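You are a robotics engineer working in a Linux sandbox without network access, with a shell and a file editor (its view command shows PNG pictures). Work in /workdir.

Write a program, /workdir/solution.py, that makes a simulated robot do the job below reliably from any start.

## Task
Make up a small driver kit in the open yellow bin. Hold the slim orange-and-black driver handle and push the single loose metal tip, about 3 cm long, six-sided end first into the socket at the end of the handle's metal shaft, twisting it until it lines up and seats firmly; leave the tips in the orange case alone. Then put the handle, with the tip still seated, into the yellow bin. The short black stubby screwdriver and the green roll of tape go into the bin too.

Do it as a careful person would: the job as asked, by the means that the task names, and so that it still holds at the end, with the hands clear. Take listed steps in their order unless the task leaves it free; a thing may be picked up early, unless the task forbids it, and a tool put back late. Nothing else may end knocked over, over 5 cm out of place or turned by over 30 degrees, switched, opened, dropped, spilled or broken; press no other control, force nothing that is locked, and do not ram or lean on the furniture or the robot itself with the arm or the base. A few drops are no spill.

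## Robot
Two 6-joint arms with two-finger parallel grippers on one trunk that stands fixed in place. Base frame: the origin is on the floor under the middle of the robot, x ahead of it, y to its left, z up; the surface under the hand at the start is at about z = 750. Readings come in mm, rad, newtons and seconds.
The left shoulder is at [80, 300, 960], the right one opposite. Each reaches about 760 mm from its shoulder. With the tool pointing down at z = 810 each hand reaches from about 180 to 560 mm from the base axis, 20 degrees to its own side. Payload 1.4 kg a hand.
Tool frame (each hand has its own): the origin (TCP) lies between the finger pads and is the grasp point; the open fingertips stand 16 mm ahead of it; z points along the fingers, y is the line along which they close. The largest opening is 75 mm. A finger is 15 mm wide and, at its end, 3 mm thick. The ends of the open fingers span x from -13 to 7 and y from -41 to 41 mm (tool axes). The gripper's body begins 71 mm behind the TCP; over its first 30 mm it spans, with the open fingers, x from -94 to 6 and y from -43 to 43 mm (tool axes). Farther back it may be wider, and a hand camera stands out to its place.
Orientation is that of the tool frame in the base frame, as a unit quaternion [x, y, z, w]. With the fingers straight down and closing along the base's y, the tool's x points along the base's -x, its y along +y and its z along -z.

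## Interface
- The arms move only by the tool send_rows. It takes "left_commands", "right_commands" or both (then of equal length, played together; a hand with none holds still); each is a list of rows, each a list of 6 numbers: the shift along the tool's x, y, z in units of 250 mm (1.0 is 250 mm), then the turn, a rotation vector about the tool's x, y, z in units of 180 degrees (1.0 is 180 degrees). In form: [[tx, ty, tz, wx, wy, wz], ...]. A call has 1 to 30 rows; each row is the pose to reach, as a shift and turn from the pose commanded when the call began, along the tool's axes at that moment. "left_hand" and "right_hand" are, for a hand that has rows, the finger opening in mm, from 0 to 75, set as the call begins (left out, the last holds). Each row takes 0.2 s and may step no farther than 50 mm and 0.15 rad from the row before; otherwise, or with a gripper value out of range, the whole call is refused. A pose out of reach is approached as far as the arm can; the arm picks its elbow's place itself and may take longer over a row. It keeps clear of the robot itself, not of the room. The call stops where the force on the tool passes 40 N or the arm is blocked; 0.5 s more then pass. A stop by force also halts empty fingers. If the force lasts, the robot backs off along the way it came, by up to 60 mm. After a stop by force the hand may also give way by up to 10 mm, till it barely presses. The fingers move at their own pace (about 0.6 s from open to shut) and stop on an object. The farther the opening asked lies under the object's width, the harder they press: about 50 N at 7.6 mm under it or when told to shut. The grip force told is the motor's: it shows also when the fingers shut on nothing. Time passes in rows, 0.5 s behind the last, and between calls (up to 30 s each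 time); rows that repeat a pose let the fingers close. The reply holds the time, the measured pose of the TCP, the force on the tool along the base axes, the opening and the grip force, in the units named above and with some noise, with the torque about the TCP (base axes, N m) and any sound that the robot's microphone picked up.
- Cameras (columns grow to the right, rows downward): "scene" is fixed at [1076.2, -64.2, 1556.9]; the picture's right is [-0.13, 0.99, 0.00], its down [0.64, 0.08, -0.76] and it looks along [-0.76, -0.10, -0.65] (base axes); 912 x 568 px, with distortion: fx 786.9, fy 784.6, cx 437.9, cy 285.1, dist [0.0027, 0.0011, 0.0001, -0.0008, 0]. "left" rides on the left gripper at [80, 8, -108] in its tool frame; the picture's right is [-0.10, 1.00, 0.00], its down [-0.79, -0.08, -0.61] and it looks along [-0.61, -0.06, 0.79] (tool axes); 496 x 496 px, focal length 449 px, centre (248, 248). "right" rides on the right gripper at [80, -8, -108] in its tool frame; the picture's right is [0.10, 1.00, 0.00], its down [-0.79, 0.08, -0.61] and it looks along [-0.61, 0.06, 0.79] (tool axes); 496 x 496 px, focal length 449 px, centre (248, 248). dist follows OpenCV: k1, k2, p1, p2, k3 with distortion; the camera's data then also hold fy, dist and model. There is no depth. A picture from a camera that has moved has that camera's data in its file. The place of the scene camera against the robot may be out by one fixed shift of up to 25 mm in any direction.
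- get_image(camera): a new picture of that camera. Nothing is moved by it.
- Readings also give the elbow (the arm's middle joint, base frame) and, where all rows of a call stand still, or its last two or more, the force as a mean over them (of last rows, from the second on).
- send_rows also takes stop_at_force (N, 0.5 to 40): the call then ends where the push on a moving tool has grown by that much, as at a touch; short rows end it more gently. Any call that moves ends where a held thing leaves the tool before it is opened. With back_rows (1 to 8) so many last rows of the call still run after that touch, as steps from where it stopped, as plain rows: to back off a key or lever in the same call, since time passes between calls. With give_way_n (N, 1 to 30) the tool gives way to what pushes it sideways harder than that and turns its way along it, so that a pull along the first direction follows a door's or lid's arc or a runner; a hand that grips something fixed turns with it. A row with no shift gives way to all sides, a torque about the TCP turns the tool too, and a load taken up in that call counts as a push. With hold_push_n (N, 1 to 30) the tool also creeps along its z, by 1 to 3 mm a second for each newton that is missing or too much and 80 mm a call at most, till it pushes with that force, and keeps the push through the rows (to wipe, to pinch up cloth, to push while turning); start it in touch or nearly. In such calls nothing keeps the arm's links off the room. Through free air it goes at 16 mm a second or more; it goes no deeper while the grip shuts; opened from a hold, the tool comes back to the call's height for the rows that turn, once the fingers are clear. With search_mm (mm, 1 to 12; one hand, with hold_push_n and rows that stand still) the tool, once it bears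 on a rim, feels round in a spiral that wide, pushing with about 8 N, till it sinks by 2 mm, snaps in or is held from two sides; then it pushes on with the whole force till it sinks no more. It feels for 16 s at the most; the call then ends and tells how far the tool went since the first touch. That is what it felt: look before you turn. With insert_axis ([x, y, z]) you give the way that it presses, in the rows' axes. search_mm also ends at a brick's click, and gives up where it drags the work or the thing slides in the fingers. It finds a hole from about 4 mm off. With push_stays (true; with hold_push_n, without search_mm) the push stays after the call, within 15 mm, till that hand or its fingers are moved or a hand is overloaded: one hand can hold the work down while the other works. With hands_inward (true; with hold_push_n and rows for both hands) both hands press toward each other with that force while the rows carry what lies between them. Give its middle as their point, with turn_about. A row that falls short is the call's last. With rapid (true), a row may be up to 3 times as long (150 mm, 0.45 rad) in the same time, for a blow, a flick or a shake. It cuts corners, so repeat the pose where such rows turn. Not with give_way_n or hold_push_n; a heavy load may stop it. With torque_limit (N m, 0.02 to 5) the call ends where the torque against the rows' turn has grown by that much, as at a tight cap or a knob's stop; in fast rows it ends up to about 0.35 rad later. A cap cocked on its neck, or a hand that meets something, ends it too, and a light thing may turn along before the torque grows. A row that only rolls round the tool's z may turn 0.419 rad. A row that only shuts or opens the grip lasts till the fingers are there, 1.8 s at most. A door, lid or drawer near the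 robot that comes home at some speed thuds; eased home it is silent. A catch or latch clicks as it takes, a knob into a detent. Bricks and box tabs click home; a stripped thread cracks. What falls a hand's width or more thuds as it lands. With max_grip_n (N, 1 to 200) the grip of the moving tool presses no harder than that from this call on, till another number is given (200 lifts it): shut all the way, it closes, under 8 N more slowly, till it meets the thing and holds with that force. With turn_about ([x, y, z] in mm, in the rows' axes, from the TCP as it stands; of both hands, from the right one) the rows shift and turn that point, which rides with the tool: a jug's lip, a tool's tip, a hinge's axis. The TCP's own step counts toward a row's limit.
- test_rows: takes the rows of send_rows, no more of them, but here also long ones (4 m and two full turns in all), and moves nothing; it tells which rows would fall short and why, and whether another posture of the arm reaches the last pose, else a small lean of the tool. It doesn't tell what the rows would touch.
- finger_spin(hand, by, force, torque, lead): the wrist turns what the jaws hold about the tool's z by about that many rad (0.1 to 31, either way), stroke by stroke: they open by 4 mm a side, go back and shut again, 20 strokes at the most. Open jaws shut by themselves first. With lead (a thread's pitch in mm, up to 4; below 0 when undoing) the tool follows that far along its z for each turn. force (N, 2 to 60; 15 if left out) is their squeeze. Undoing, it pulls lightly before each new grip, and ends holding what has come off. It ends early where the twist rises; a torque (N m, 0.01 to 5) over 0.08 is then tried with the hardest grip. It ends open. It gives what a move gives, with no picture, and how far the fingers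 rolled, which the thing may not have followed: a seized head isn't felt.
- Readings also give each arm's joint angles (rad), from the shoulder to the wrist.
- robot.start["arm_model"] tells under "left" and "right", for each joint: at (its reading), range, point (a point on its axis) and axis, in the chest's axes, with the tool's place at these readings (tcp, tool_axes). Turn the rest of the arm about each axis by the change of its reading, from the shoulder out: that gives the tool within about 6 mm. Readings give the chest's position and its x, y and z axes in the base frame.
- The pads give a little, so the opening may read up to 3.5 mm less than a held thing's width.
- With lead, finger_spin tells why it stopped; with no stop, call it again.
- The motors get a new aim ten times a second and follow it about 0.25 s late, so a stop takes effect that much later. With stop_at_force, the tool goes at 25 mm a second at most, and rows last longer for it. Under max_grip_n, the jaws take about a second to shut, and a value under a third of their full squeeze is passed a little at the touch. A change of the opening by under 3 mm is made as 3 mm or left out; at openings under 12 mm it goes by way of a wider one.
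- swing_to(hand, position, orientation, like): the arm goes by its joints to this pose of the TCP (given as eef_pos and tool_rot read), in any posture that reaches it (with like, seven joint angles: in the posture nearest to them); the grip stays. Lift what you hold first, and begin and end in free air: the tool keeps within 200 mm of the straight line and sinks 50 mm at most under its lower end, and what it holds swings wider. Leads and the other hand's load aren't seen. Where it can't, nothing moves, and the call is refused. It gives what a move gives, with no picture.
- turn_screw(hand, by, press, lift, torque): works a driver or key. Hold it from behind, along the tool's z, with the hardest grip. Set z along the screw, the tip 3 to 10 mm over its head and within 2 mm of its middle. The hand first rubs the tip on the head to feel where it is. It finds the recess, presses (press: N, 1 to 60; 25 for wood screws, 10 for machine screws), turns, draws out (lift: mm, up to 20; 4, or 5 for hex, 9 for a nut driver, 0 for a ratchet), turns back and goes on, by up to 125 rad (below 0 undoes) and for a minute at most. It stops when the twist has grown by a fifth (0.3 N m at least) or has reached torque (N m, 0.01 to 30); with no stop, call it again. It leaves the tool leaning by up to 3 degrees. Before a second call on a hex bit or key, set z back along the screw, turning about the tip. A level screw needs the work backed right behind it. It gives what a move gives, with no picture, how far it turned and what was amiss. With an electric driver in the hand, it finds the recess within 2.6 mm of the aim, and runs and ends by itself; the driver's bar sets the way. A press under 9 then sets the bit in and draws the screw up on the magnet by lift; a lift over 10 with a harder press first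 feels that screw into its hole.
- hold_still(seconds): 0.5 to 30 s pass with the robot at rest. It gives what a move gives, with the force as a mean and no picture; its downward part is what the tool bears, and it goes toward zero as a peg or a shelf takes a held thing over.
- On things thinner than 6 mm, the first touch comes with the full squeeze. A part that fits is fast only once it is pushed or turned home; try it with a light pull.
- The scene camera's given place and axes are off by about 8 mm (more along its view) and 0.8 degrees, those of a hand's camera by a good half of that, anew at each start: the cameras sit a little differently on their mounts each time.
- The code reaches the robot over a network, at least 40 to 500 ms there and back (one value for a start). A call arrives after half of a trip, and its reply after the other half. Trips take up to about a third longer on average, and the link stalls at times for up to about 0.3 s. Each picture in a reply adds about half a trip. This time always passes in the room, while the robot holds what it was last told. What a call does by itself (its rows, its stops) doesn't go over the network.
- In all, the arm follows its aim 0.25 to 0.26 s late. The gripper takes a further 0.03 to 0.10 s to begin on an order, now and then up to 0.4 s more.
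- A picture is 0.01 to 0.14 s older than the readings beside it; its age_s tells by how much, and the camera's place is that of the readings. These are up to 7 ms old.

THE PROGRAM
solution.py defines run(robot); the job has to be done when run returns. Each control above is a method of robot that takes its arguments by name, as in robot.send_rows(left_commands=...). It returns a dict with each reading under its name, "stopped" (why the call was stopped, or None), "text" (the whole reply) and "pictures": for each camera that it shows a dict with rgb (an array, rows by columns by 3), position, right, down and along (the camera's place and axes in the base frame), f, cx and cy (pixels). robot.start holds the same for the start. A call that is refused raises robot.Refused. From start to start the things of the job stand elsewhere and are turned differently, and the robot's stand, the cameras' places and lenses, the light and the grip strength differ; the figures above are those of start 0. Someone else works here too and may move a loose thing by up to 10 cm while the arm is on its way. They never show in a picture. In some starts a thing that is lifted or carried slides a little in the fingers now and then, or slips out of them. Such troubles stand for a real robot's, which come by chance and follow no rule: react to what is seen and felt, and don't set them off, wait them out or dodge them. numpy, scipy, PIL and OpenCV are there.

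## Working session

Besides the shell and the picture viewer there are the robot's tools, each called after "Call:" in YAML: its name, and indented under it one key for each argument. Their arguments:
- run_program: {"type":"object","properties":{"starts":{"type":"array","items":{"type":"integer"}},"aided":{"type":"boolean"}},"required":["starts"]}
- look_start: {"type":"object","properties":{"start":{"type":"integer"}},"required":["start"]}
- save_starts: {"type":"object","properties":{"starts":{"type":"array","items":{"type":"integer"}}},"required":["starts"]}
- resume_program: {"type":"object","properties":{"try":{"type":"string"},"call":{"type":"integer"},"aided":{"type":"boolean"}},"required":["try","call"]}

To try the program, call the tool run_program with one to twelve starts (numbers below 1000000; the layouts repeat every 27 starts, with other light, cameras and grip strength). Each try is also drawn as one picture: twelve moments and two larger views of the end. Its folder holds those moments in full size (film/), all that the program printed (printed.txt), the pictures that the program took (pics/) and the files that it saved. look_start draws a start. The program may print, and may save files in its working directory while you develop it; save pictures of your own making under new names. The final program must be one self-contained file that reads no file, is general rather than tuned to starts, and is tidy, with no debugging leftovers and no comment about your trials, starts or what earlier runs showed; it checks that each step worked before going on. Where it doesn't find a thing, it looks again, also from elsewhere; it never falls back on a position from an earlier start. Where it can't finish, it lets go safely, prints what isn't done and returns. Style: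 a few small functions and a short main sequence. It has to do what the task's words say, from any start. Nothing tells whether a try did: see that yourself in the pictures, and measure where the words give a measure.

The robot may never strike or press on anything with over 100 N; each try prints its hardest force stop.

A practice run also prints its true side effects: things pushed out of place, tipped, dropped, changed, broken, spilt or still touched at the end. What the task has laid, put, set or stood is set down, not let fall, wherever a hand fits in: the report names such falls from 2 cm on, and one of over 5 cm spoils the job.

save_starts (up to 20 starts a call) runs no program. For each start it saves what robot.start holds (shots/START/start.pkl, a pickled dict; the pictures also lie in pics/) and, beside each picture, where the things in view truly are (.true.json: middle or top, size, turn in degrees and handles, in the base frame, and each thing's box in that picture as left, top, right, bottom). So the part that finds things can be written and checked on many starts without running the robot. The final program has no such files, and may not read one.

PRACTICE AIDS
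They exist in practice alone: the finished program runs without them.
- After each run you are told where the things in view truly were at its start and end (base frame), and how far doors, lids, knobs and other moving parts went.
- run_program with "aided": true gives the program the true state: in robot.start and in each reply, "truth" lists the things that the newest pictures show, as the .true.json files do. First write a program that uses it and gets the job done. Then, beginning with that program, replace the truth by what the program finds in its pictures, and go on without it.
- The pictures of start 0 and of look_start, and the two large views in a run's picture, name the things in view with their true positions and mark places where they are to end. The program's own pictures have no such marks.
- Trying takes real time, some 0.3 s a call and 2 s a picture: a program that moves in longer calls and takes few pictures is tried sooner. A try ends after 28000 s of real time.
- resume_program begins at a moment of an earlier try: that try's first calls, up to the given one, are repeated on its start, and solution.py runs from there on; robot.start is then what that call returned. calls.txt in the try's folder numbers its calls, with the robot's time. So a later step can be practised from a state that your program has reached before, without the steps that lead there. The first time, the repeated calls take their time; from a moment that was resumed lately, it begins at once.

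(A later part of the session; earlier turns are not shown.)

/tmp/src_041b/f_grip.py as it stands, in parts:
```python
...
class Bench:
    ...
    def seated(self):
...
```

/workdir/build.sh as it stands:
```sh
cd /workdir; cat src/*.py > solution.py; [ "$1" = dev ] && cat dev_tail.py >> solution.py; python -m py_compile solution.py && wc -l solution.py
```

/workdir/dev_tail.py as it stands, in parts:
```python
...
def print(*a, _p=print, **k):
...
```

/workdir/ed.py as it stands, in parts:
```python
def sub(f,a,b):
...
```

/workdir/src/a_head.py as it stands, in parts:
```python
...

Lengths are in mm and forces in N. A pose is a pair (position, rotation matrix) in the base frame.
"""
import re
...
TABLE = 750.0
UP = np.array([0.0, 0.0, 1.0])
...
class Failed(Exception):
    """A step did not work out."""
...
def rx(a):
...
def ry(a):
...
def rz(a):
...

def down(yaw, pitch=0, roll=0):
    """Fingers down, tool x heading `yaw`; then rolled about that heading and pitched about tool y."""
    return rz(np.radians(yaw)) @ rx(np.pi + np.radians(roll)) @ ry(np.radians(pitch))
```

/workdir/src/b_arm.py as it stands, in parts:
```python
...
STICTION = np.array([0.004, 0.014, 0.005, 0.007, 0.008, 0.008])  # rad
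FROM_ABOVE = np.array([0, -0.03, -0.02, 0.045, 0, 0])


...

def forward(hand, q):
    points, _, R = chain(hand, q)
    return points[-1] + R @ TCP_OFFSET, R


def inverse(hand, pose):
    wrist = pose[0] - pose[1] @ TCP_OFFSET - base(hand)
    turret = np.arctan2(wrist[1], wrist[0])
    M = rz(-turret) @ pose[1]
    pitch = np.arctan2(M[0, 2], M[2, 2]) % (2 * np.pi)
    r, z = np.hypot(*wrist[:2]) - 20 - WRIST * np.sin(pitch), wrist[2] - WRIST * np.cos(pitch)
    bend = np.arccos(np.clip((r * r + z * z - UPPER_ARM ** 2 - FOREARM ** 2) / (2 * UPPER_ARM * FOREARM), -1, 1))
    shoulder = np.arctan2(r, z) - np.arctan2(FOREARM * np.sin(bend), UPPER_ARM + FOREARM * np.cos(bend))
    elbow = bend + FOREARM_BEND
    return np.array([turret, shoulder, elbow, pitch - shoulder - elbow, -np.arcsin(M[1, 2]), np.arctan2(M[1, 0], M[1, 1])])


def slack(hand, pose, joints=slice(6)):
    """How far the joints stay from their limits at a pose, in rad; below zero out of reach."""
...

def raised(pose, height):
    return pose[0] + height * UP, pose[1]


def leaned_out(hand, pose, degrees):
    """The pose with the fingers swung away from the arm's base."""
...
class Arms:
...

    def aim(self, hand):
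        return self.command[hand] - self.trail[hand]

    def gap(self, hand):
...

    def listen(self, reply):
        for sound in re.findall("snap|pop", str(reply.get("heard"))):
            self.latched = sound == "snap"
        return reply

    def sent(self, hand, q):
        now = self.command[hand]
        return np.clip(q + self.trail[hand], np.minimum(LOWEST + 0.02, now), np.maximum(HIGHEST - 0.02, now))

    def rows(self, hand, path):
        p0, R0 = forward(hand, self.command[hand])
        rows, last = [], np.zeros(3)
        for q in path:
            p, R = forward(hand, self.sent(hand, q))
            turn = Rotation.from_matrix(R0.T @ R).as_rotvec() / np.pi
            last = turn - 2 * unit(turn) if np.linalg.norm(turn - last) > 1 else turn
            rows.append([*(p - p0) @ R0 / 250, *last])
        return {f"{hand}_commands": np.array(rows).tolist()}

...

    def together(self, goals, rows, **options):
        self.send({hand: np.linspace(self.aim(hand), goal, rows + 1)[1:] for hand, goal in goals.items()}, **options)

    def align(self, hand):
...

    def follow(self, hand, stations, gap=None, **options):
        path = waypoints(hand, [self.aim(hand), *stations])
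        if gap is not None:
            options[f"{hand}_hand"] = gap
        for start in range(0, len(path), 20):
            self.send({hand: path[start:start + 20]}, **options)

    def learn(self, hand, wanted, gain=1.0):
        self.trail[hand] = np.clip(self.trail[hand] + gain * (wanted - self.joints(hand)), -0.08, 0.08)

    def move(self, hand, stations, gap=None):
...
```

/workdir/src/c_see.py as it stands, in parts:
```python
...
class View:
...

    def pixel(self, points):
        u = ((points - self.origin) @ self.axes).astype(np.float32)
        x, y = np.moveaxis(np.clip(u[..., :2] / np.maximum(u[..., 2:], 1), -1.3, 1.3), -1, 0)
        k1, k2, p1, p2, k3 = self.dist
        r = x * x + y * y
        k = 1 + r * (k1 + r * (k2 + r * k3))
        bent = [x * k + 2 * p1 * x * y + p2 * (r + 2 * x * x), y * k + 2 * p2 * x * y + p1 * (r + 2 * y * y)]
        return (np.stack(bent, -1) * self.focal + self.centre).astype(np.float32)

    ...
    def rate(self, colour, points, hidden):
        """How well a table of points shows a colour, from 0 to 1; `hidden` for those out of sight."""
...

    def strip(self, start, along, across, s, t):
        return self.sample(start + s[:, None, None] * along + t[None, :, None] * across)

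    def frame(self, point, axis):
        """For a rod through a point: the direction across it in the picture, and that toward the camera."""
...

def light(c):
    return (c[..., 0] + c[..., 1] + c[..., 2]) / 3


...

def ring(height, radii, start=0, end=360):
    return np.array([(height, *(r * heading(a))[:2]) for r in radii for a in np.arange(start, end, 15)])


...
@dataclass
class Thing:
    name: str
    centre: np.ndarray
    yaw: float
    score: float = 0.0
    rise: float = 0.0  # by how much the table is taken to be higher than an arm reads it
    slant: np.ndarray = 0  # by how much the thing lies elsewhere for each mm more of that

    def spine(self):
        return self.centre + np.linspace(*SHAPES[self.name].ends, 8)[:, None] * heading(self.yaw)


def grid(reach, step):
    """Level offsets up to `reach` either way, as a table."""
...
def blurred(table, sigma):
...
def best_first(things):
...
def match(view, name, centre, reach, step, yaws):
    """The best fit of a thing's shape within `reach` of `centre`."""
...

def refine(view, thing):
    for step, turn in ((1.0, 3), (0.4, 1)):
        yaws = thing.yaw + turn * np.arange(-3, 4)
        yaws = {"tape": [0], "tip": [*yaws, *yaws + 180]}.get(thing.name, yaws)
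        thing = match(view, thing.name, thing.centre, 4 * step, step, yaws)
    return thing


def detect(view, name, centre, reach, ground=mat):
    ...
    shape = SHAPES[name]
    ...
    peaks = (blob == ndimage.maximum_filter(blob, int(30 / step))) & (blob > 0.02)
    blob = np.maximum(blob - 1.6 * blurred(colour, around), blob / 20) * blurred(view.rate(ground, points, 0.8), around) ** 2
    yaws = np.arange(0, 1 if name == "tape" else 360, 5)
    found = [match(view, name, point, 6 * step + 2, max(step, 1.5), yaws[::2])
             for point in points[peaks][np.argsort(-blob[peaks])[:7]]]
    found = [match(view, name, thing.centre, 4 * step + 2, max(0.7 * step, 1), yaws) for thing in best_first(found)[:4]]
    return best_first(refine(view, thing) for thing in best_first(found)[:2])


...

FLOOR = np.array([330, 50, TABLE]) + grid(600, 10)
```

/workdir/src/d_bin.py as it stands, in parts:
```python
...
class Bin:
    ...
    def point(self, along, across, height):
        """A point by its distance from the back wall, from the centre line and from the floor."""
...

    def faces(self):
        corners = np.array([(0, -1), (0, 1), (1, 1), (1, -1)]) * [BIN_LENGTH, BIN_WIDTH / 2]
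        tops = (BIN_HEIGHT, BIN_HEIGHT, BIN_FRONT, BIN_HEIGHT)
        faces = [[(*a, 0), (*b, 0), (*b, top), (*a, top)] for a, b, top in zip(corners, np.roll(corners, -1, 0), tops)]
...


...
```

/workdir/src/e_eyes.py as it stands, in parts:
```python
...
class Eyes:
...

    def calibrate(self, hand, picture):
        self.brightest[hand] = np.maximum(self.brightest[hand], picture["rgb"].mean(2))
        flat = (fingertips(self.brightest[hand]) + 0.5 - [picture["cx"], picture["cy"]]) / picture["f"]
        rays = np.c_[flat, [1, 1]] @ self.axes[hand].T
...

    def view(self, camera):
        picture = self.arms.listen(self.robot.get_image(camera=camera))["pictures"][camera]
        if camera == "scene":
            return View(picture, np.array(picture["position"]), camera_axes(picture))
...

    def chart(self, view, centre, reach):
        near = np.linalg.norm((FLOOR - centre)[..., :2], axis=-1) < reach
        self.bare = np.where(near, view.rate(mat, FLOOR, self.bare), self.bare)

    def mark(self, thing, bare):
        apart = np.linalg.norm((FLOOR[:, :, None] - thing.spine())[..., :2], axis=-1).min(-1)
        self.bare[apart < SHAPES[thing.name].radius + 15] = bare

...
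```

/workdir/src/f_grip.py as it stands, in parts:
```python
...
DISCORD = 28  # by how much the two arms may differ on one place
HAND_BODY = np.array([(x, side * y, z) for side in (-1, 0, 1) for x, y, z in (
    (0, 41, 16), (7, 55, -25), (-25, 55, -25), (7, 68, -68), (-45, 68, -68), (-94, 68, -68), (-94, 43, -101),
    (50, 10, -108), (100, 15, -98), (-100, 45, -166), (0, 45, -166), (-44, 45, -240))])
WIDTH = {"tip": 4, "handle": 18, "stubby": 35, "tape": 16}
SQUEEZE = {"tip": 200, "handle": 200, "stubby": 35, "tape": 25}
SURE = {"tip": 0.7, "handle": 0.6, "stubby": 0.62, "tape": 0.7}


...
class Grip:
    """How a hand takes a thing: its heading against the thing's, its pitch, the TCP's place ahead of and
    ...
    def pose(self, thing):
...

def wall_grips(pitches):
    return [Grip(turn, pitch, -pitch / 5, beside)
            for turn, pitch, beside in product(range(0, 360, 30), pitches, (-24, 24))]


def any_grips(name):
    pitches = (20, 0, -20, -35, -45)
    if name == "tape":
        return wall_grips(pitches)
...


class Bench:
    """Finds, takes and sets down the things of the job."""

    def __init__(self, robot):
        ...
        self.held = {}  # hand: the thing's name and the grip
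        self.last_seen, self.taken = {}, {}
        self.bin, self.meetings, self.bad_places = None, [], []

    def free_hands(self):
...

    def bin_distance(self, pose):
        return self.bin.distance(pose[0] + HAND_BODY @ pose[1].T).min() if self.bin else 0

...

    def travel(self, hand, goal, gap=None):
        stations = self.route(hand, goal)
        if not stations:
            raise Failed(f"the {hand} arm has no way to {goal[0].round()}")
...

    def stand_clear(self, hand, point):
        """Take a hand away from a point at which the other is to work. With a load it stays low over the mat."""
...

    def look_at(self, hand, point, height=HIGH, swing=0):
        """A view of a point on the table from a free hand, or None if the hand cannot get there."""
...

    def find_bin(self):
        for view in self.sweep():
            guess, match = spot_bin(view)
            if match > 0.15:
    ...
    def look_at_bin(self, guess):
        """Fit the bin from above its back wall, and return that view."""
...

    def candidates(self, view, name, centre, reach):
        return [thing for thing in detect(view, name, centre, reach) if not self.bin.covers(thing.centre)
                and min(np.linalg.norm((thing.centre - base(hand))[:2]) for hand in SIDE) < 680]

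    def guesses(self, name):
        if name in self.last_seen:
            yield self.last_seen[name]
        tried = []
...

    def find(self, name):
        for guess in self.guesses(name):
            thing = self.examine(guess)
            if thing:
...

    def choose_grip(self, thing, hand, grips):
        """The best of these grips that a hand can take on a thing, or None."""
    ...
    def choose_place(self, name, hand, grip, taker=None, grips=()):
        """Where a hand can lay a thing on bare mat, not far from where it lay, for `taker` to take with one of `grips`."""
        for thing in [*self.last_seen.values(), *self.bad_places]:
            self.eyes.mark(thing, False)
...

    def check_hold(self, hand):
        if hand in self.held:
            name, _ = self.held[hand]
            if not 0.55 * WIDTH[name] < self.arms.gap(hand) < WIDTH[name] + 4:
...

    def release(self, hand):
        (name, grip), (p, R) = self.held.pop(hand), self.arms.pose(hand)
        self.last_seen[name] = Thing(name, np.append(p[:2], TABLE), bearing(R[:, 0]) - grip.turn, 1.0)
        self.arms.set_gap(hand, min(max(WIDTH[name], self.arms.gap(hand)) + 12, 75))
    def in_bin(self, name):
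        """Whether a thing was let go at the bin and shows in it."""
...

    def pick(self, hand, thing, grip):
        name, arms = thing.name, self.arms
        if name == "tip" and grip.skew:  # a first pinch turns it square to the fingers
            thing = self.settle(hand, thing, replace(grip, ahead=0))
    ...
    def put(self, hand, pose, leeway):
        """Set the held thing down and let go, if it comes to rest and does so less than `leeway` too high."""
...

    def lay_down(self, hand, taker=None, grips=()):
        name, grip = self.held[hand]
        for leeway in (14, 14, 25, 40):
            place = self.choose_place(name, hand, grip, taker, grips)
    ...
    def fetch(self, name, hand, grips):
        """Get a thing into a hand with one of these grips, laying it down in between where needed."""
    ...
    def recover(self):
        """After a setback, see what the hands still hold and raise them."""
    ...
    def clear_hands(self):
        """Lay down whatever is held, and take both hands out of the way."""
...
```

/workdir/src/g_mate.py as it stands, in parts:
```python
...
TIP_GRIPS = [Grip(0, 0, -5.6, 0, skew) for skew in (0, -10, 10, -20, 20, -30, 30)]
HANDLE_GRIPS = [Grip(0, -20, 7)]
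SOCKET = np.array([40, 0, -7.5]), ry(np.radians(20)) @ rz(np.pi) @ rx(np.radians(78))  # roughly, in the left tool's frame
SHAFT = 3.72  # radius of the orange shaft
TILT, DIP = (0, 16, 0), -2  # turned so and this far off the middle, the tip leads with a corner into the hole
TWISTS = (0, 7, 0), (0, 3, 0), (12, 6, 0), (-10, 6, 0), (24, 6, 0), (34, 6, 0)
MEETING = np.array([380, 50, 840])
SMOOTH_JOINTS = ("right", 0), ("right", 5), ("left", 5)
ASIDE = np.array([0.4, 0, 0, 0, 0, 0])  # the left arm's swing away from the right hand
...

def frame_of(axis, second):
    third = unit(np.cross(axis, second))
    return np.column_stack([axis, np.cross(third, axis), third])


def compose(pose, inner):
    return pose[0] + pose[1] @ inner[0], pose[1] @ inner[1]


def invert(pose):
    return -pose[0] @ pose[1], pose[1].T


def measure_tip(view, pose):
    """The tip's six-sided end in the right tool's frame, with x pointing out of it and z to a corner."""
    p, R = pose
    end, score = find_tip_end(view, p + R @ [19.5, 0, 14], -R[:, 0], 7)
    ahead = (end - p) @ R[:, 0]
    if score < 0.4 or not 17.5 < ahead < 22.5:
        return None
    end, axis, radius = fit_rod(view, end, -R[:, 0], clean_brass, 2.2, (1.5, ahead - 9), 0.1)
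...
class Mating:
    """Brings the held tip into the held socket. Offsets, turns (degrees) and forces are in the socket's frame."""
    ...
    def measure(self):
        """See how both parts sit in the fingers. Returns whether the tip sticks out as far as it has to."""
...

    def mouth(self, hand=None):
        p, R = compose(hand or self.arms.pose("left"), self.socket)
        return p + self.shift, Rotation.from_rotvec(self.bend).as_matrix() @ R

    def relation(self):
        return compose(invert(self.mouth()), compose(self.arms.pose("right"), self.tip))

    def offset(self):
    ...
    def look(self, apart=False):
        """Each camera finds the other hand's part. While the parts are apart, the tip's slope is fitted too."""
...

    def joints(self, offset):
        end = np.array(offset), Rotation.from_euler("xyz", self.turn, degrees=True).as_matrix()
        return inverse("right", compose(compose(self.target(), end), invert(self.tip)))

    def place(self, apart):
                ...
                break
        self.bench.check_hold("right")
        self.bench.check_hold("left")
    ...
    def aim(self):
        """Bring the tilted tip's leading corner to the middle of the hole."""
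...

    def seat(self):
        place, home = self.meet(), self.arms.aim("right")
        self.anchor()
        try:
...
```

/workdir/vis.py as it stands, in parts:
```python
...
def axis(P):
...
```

```bash
cd /workdir && cat > /tmp/e.py <<'E'
from ed import sub
sub('a_head.py','''Lengths are in mm and forces in N. A pose is a pair (position, rotation matrix) in the base frame.
''','''The left hand holds the handle and the right one the tip; each hand's camera watches the other hand's part
while they are joined. The right hand then fills the bin. What it cannot take as needed is first laid down anew.
The job itself stands at the end of the file.

Lengths are in mm and forces in N. A pose is a pair (position, rotation matrix) in the base frame.
''')
sub('a_head.py','''

def down(yaw''','''

def compose(pose, inner):
    return pose[0] + pose[1] @ inner[0], pose[1] @ inner[1]


def invert(pose):
    return -pose[0] @ pose[1], pose[1].T


def raised(pose, height):
    return pose[0] + height * UP, pose[1]


def down(yaw''')
sub('b_arm.py','''def raised(pose, height):
    return pose[0] + height * UP, pose[1]


''','')
sub('g_mate.py','''def compose(pose, inner):
    return pose[0] + pose[1] @ inner[0], pose[1] @ inner[1]


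def invert(pose):
    return -pose[0] @ pose[1], pose[1].T


''','')
# ---- arms
sub('b_arm.py','''FROM_ABOVE = np.array([0, -0.03, -0.02, 0.045, 0, 0])
''','''FROM_ABOVE = np.array([0, -0.03, -0.02, 0.045, 0, 0])  # a change of the joints that raises the hand
''')
sub('b_arm.py','''def forward(hand, q):
''','''def forward(hand, q):
    """The tool's pose at joint angles q."""
''')
sub('b_arm.py','''def inverse(hand, pose):
''','''def inverse(hand, pose):
    """The joint angles for a pose, with the elbow up."""
''')
sub('b_arm.py','''    return np.array([turret, shoulder, elbow, pitch - shoulder - elbow, -np.arcsin(M[1, 2]), np.arctan2(M[1, 0], M[1, 1])])
''','''    sway, roll = -np.arcsin(M[1, 2]), np.arctan2(M[1, 0], M[1, 1])
    return np.array([turret, shoulder, elbow, pitch - shoulder - elbow, sway, roll])
''')
sub('b_arm.py','''    def aim(self, hand):
''','''    def aim(self, hand):
        """Where the joints are meant to stand."""
''')
sub('b_arm.py','''    def listen(self, reply):
''','''    def listen(self, reply):
        """The tip snaps as it seats, and pops as it comes out."""
''')
sub('b_arm.py','''    def sent(self, hand, q):
''','''    def sent(self, hand, q):
        """The command that brings the joints to q."""
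''')
sub('b_arm.py','''    def rows(self, hand, path):
''','''    def rows(self, hand, path):
        """The rows for a path of joint positions, as an argument of send_rows."""
''')
sub('b_arm.py','''    def together(self, goals, rows, **options):
''','''    def together(self, goals, rows, **options):
        """Move both arms at once, straight to their joint goals."""
''')
sub('b_arm.py','''    def follow(self, hand, stations, gap=None, **options):
''','''    def follow(self, hand, stations, gap=None, **options):
        """Move an arm through joint stations."""
''')
sub('b_arm.py','''    def learn(self, hand, wanted, gain=1.0):
''','''    def learn(self, hand, wanted, gain=1.0):
        """Allow in later commands for what the joints now lack of the wanted position."""
''')
# ---- pictures
sub('c_see.py','''    def pixel(self, points):
''','''    def pixel(self, points):
        """Where points show in the picture."""
''')
sub('c_see.py','''    def strip(self, start, along, across, s, t):
''','''    def strip(self, start, along, across, s, t):
        """The colours on a flat patch, at distances s along and t across from a point."""
''')
sub('c_see.py','''def light(c):
''','''# ---------------------------------------------------------------- colours, each rated from 0 to 1

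def light(c):
''')
sub('c_see.py','''def ring(height, radii, start=0, end=360):
''','''def ring(height, radii, start=0, end=360):
    """Points on circles round an upright axis."""
''')
sub('c_see.py','''class Thing:
    name: str
''','''class Thing:
    """A thing as it lies on the table, and how well the picture fits that."""
    name: str
''')
sub('c_see.py','''def refine(view, thing):
''','''def refine(view, thing):
    """A closer fit near a rough one."""
''')
sub('c_see.py','''    blob = np.maximum(blob - 1.6 * blurred(colour, around), blob / 20) * blurred(view.rate(ground, points, 0.8), around) ** 2
''','''    blob = np.maximum(blob - 1.6 * blurred(colour, around), blob / 20)  # a lone spot counts for more
    blob *= blurred(view.rate(ground, points, 0.8), around) ** 2
''')
sub('c_see.py','''    found = [match(view, name, thing.centre, 4 * step + 2, max(0.7 * step, 1), yaws) for thing in best_first(found)[:4]]
''','''    found = [match(view, name, thing.centre, 4 * step + 2, max(0.7 * step, 1), yaws)
             for thing in best_first(found)[:4]]
''')
sub('c_see.py','''

FLOOR = np.array([330, 50, TABLE]) + grid(600, 10)
''','''

FLOOR = np.array([330, 50, TABLE]) + grid(600, 10)  # the table's plane, as far as the arms reach
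''')
sub('d_bin.py','''    def faces(self):
''','''    def faces(self):
        """The corners of the four walls and of the floor."""
''')
sub('e_eyes.py','''    def calibrate(self, hand, picture):
''','''    def calibrate(self, hand, picture):
        """Place a hand's camera by the wide open fingertips, 78 mm apart, in its pictures."""
''')
sub('e_eyes.py','''    def view(self, camera):
''','''    def view(self, camera):
        """A new view from the scene camera or from a hand."""
''')
sub('e_eyes.py','''    def chart(self, view, centre, reach):
''','''    def chart(self, view, centre, reach):
        """Enter in the map what a view shows round a point."""
''')
sub('e_eyes.py','''    def mark(self, thing, bare):
''','''    def mark(self, thing, bare):
        """Enter a thing's place in the map as bare or as taken."""
''')
# ---- bench
s=open('src/f_grip.py').read()
import re
def cut(name):
    global s
    m=re.search(r'^    def %s\(.*?\n\n(?=    def |\n|\Z)'%name,s,re.S|re.M); s=s[:m.start()]+s[m.end():]; return m[0]
hold=cut('check_hold')+cut('release'); lift=cut('lift'); inbin=cut('in_bin')
s=s.replace('''class Bench:
    """Finds, takes and sets down the things of the job."""
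''','''class Mover:
    """Moves the hands about the table, clear of the bin and of each other, and keeps track of what they hold."""
''')
s=s.replace('''        self.last_seen, self.taken = {}, {}
        self.bin, self.meetings, self.bad_places = None, [], []
''','''        self.last_seen = {}  # name: the thing where it was last seen or let go
        self.bin = None
''')
s=s.replace('    def bin_distance(',hold+'    def bin_distance(')
s=s.replace('    def stand_clear(',lift+'    def stand_clear(')
s=s.replace('''    def look_at(self''','''
class Finder(Mover):
    """Looks for the bin and for the things of the job."""

    def look_at(self''')
s=s.replace('''    def choose_grip(''',inbin+'''
class Bench(Finder):
    """Takes the things and sets them down."""

    def __init__(self, robot):
        super().__init__(robot)
        self.taken = {}  # name: the thing where it was last picked up
        self.bad_places, self.meetings = [], []  # where laying down failed, and where the hands have met
        self.setbacks, self.stowed = 0, set()

    def choose_grip(''')
open('src/f_grip.py','w').write(s)
sub('f_grip.py','''HAND_BODY = np.array(''','''HAND_BODY = np.array(''')
sub('f_grip.py','''(-44, 45, -240))])
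WIDTH = {"tip": 4, "handle": 18, "stubby": 35, "tape": 16}
SQUEEZE = {"tip": 200, "handle": 200, "stubby": 35, "tape": 25}
SURE = {"tip": 0.7, "handle": 0.6, "stubby": 0.62, "tape": 0.7}
''','''(-44, 45, -240))])  # in the tool's frame
WIDTH = {"tip": 4, "handle": 18, "stubby": 35, "tape": 16}  # where the fingers take it
SQUEEZE = {"tip": 200, "handle": 200, "stubby": 35, "tape": 25}
SURE = {"tip": 0.7, "handle": 0.6, "stubby": 0.62, "tape": 0.7}  # the score from which a fit is believed
''')
sub('f_grip.py','''def wall_grips(pitches):
''','''def wall_grips(pitches):
    """Grips on the tape's wall, with one finger in its hole."""
''')
sub('f_grip.py','''def any_grips(name):
''','''def any_grips(name):
    """Grips that serve to move a thing, whichever way it then points."""
''')
sub('f_grip.py','''    def check_hold(self, hand):
''','''    def check_hold(self, hand):
        """Raise Failed unless the fingers stand as wide as the thing that they should hold."""
''')
sub('f_grip.py','''    def release(self, hand):
''','''    def release(self, hand):
        """Open the fingers, and note where the thing should lie."""
''')
sub('f_grip.py','''    def travel(self, hand, goal, gap=None):
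''','''    def travel(self, hand, goal, gap=None):
        """Go to a pose over the top of what is on the table."""
''')
sub('f_grip.py','''    def find_bin(self):
''','''    def find_bin(self):
        """Spot the bin from anywhere, then fit it from close by."""
''')
sub('f_grip.py','''    def candidates(self, view, name, centre, reach):
''','''    def candidates(self, view, name, centre, reach):
        """What looks like the thing, within reach of an arm and outside the bin."""
''')
sub('f_grip.py','''    def guesses(self, name):
''','''    def guesses(self, name):
        """Places where a thing may lie: where it was last, then whatever a sweep turns up."""
''')
sub('f_grip.py','''    def find(self, name):
''','''    def find(self, name):
        """The first guess that stands a closer look."""
''')
sub('f_grip.py','''        """Where a hand can lay a thing on bare mat, not far from where it lay, for `taker` to take with one of `grips`."""
''','''        """Where a hand can lay a thing on bare mat near where it lay, for `taker` to take with one of `grips`."""
''')
sub('f_grip.py','''    def pick(self, hand, thing, grip):
''','''    def pick(self, hand, thing, grip):
        """Take a thing that the hand stands over, and lift it."""
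''')
sub('f_grip.py','''    def lay_down(self, hand, taker=None, grips=()):
''','''    def lay_down(self, hand, taker=None, grips=()):
        """Lay the held thing on the mat, where the other hand has looked if it is free."""
''')
# ---- mating
sub('g_mate.py','''SOCKET = np.array([40, 0, -7.5]), ry(np.radians(20)) @ rz(np.pi) @ rx(np.radians(78))  # roughly, in the left tool's frame
''','''SOCKET = np.array([40, 0, -7.5]), ry(np.radians(20)) @ rz(np.pi) @ rx(np.radians(78))  # roughly, in the left hand
''')
sub('g_mate.py','''TWISTS = (0, 7, 0), (0, 3, 0), (12, 6, 0), (-10, 6, 0), (24, 6, 0), (34, 6, 0)
MEETING = np.array([380, 50, 840])
''','''TWISTS = (0, 7, 0), (0, 3, 0), (12, 6, 0), (-10, 6, 0), (24, 6, 0), (34, 6, 0)  # turns tried till it lines up
MEETING = np.array([380, 50, 840])  # where both arms work best
''')
sub('g_mate.py','''def frame_of(axis, second):
''','''def frame_of(axis, second):
    """Axes with x along `axis`, and y as near to `second` as can be."""
''')
sub('g_mate.py','''    def mouth(self, hand=None):
''','''    def mouth(self, hand=None):
        """The socket's pose as the right arm would read it."""
''')
sub('g_mate.py','''    def relation(self):
''','''    def relation(self):
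        """The tip's pose in the socket's frame."""
''')
sub('g_mate.py','''    def joints(self, offset):
''','''    def joints(self, offset):
        """The right arm's joints that put the tip at an offset, turned as wanted."""
''')
sub('g_mate.py','''    def seat(self):
''','''    def seat(self):
        """Join the two parts. The hands part again whatever comes of it."""
''')
E
PYTHONPATH=$PYTHONPATH:. python /tmp/e.py
cat > src/h_main.py <<'E'


# ---------------------------------------------------------------- the job

BIN_PLACES = {  # from the back wall and from the centre line, the best first
    "handle": [(122, -26), (122, -14)],
    "stubby": [(122, 18), (122, 28), (122, 6)],
    "tape": [(187, 0), (196, 0), (160, 0)]}
ATTEMPTS = 7


def bin_poses(box, name, pitch):
    """Where the hand can set a thing down in the bin, leaning so that its body stays between the walls."""
    nearest = min(122 - 1.1 * pitch, 166)
    poses = [(box.point(max(along, nearest), across, 15), down(box.yaw + 180, pitch, -0.62 * across))
             for along, across in BIN_PLACES[name]]
    return [pose for pose in poses if slack("right", raised(pose, 20)) > 0.04]


def bin_pitch(box, name):
    """The most upright pitch of the hand at which it reaches most of a thing's places in the bin."""
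    return max(range(-20 if name == "tape" else 0, -46, -5), key=lambda pitch: len(bin_poses(box, name, pitch)))


def bin_grips(name, pitch):
    """Grips for going into the bin. The handle is taken near its butt, to keep the tip off the back wall."""
    return wall_grips([pitch]) if name == "tape" else [Grip(0, pitch, -24 * (name == "handle") - pitch / 5)]


def survey(bench):
    """Map the bare mat and find the bin."""
    bench.clear_hands()
    bench.eyes.chart(bench.eyes.view("scene"), FLOOR[0, 0], np.inf)
    bench.find_bin()


def seat_tip(bench):
    """Take handle and tip and join them, unless the tip is seated."""
    if bench.arms.latched:
        return
    parts = [("handle", "left", HANDLE_GRIPS), ("tip", "right", TIP_GRIPS)]
    mating = Mating(bench)
    for _ in range(4):
        for part in parts[::-1] if bench.setbacks % 2 else parts:
            bench.fetch(*part)
        if mating.measure():
            return mating.seat()
        bench.lay_down("right", "right", TIP_GRIPS)
    raise Failed("the tip does not sit well in the fingers")


def set_into_bin(bench, name):
    """Take a thing and set it down on the bin's floor or, where that is full, on what lies there."""
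    held = max(bin_pitch(bench.bin, name), -28)
    bench.fetch(name, "right", bin_grips(name, held))
    for leeway, k in product((15, 45), range(len(BIN_PLACES[name]))):
        if name == "handle" and not bench.arms.latched:
            raise Failed("the tip has come out of the handle")
        bench.look_at_bin(bench.bin)
        pitch = min(held, bin_pitch(bench.bin, name))
        poses = bin_poses(bench.bin, name, pitch)
        if k < len(poses) and bench.put("right", poses[k], max(leeway, 15 + held - pitch)):
            return
    raise Failed(f"the {name} could not be set down in the bin")


def stow(bench, name):
    """Bring a thing into the bin, and see that it is there."""
    if not bench.in_bin(name):
        if name == "handle":
            seat_tip(bench)
        set_into_bin(bench, name)
        if not bench.in_bin(name):
            raise Failed(f"the {name} does not show in the bin")
    bench.stowed.add(name)


def persist(bench, step, *arguments):
    """Try a step till it works; returns whether it did."""
    for attempt in range(ATTEMPTS):
        try:
            step(bench, *arguments)
            return True
        except (Failed, ValueError) as failure:
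            print(f"Setback: {failure}.")
            bench.setbacks += 1
            bench.recover()
            if attempt:
                bench.clear_hands()
    return False


def report(bench):
    if not bench.arms.latched:
        print("Not done: the tip is not seated in the handle.")
    for name in BIN_PLACES:
        if name not in bench.stowed:
            print(f"Not done: the {name} is not in the bin.")


def run(robot):
    bench = Bench(robot)
    if persist(bench, survey):
        if persist(bench, seat_tip):
            persist(bench, stow, "handle")
        persist(bench, stow, "stubby")
        persist(bench, stow, "tape")
    bench.clear_hands()
    report(bench)
E
sh build.sh; python - <<'E'
s=open('/workdir/solution.py').read()
import re
print('long',[(i+1,len(l)) for i,l in enumerate(s.split('\n')) if len(l)>120])
for m in re.finditer(r'\n*# -{20,} .*\n*',s): print(repr(m[0][:4]),repr(m[0][-30:]))
E
sed -n '/^class Mover/,/^    def comfort/p' src/f_grip.py
```

```text
1566 solution.py
long []
'\n\n\n#' '------------------- the arms\n\n'
'\n\n# ' '------------------- pictures\n\n'
'\n\n\n#' 'ours, each rated from 0 to 1\n\n'
'\n\n\n#' ' finding things on the table\n\n'
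'\n\n\n#' '-------------------- the bin\n\n'
'\n\n\n#' '---------------- the cameras\n\n'
'\n\n\n#' '------------ handling things\n\n'
'\n\n\n#' '------------ seating the tip\n\n'
'\n\n\n#' '-------------------- the job\n\n'
class Mover:
    """Moves the hands about the table, clear of the bin and of each other, and keeps track of what they hold."""

    def __init__(self, robot):
        self.arms = Arms(robot)
        self.eyes = Eyes(robot, self.arms)
        self.held = {}  # hand: the thing's name and the grip
        self.last_seen = {}  # name: the thing where it was last seen or let go
        self.bin = None

    def free_hands(self):
        return [hand for hand in SIDE if hand not in self.held]

    def check_hold(self, hand):
        """Raise Failed unless the fingers stand as wide as the thing that they should hold."""
        if hand in self.held:
            name, _ = self.held[hand]
            if not 0.55 * WIDTH[name] < self.arms.gap(hand) < WIDTH[name] + 4:
                self.release(hand)
                raise Failed(f"the {hand} hand does not hold the {name}")

    def release(self, hand):
        """Open the fingers, and note where the thing should lie."""
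        (name, grip), (p, R) = self.held.pop(hand), self.arms.pose(hand)
        self.last_seen[name] = Thing(name, np.append(p[:2], TABLE), bearing(R[:, 0]) - grip.turn, 1.0)
        self.arms.set_gap(hand, min(max(WIDTH[name], self.arms.gap(hand)) + 12, 75))

    def bin_distance(self, pose):
        return self.bin.distance(pose[0] + HAND_BODY @ pose[1].T).min() if self.bin else 0

    def comfort(self, hand, pose, margin=0):
```

```bash
cd /workdir && sed -i '1i\\' src/c_see.py && head -4 src/c_see.py | cat -A | cut -c1-40; sh build.sh dev && echo "ATTEMPTS = 4" >> solution.py && python -c "import solution"
```

```text
$
# --------------------------------------
$
class View:$
1642 solution.py
```

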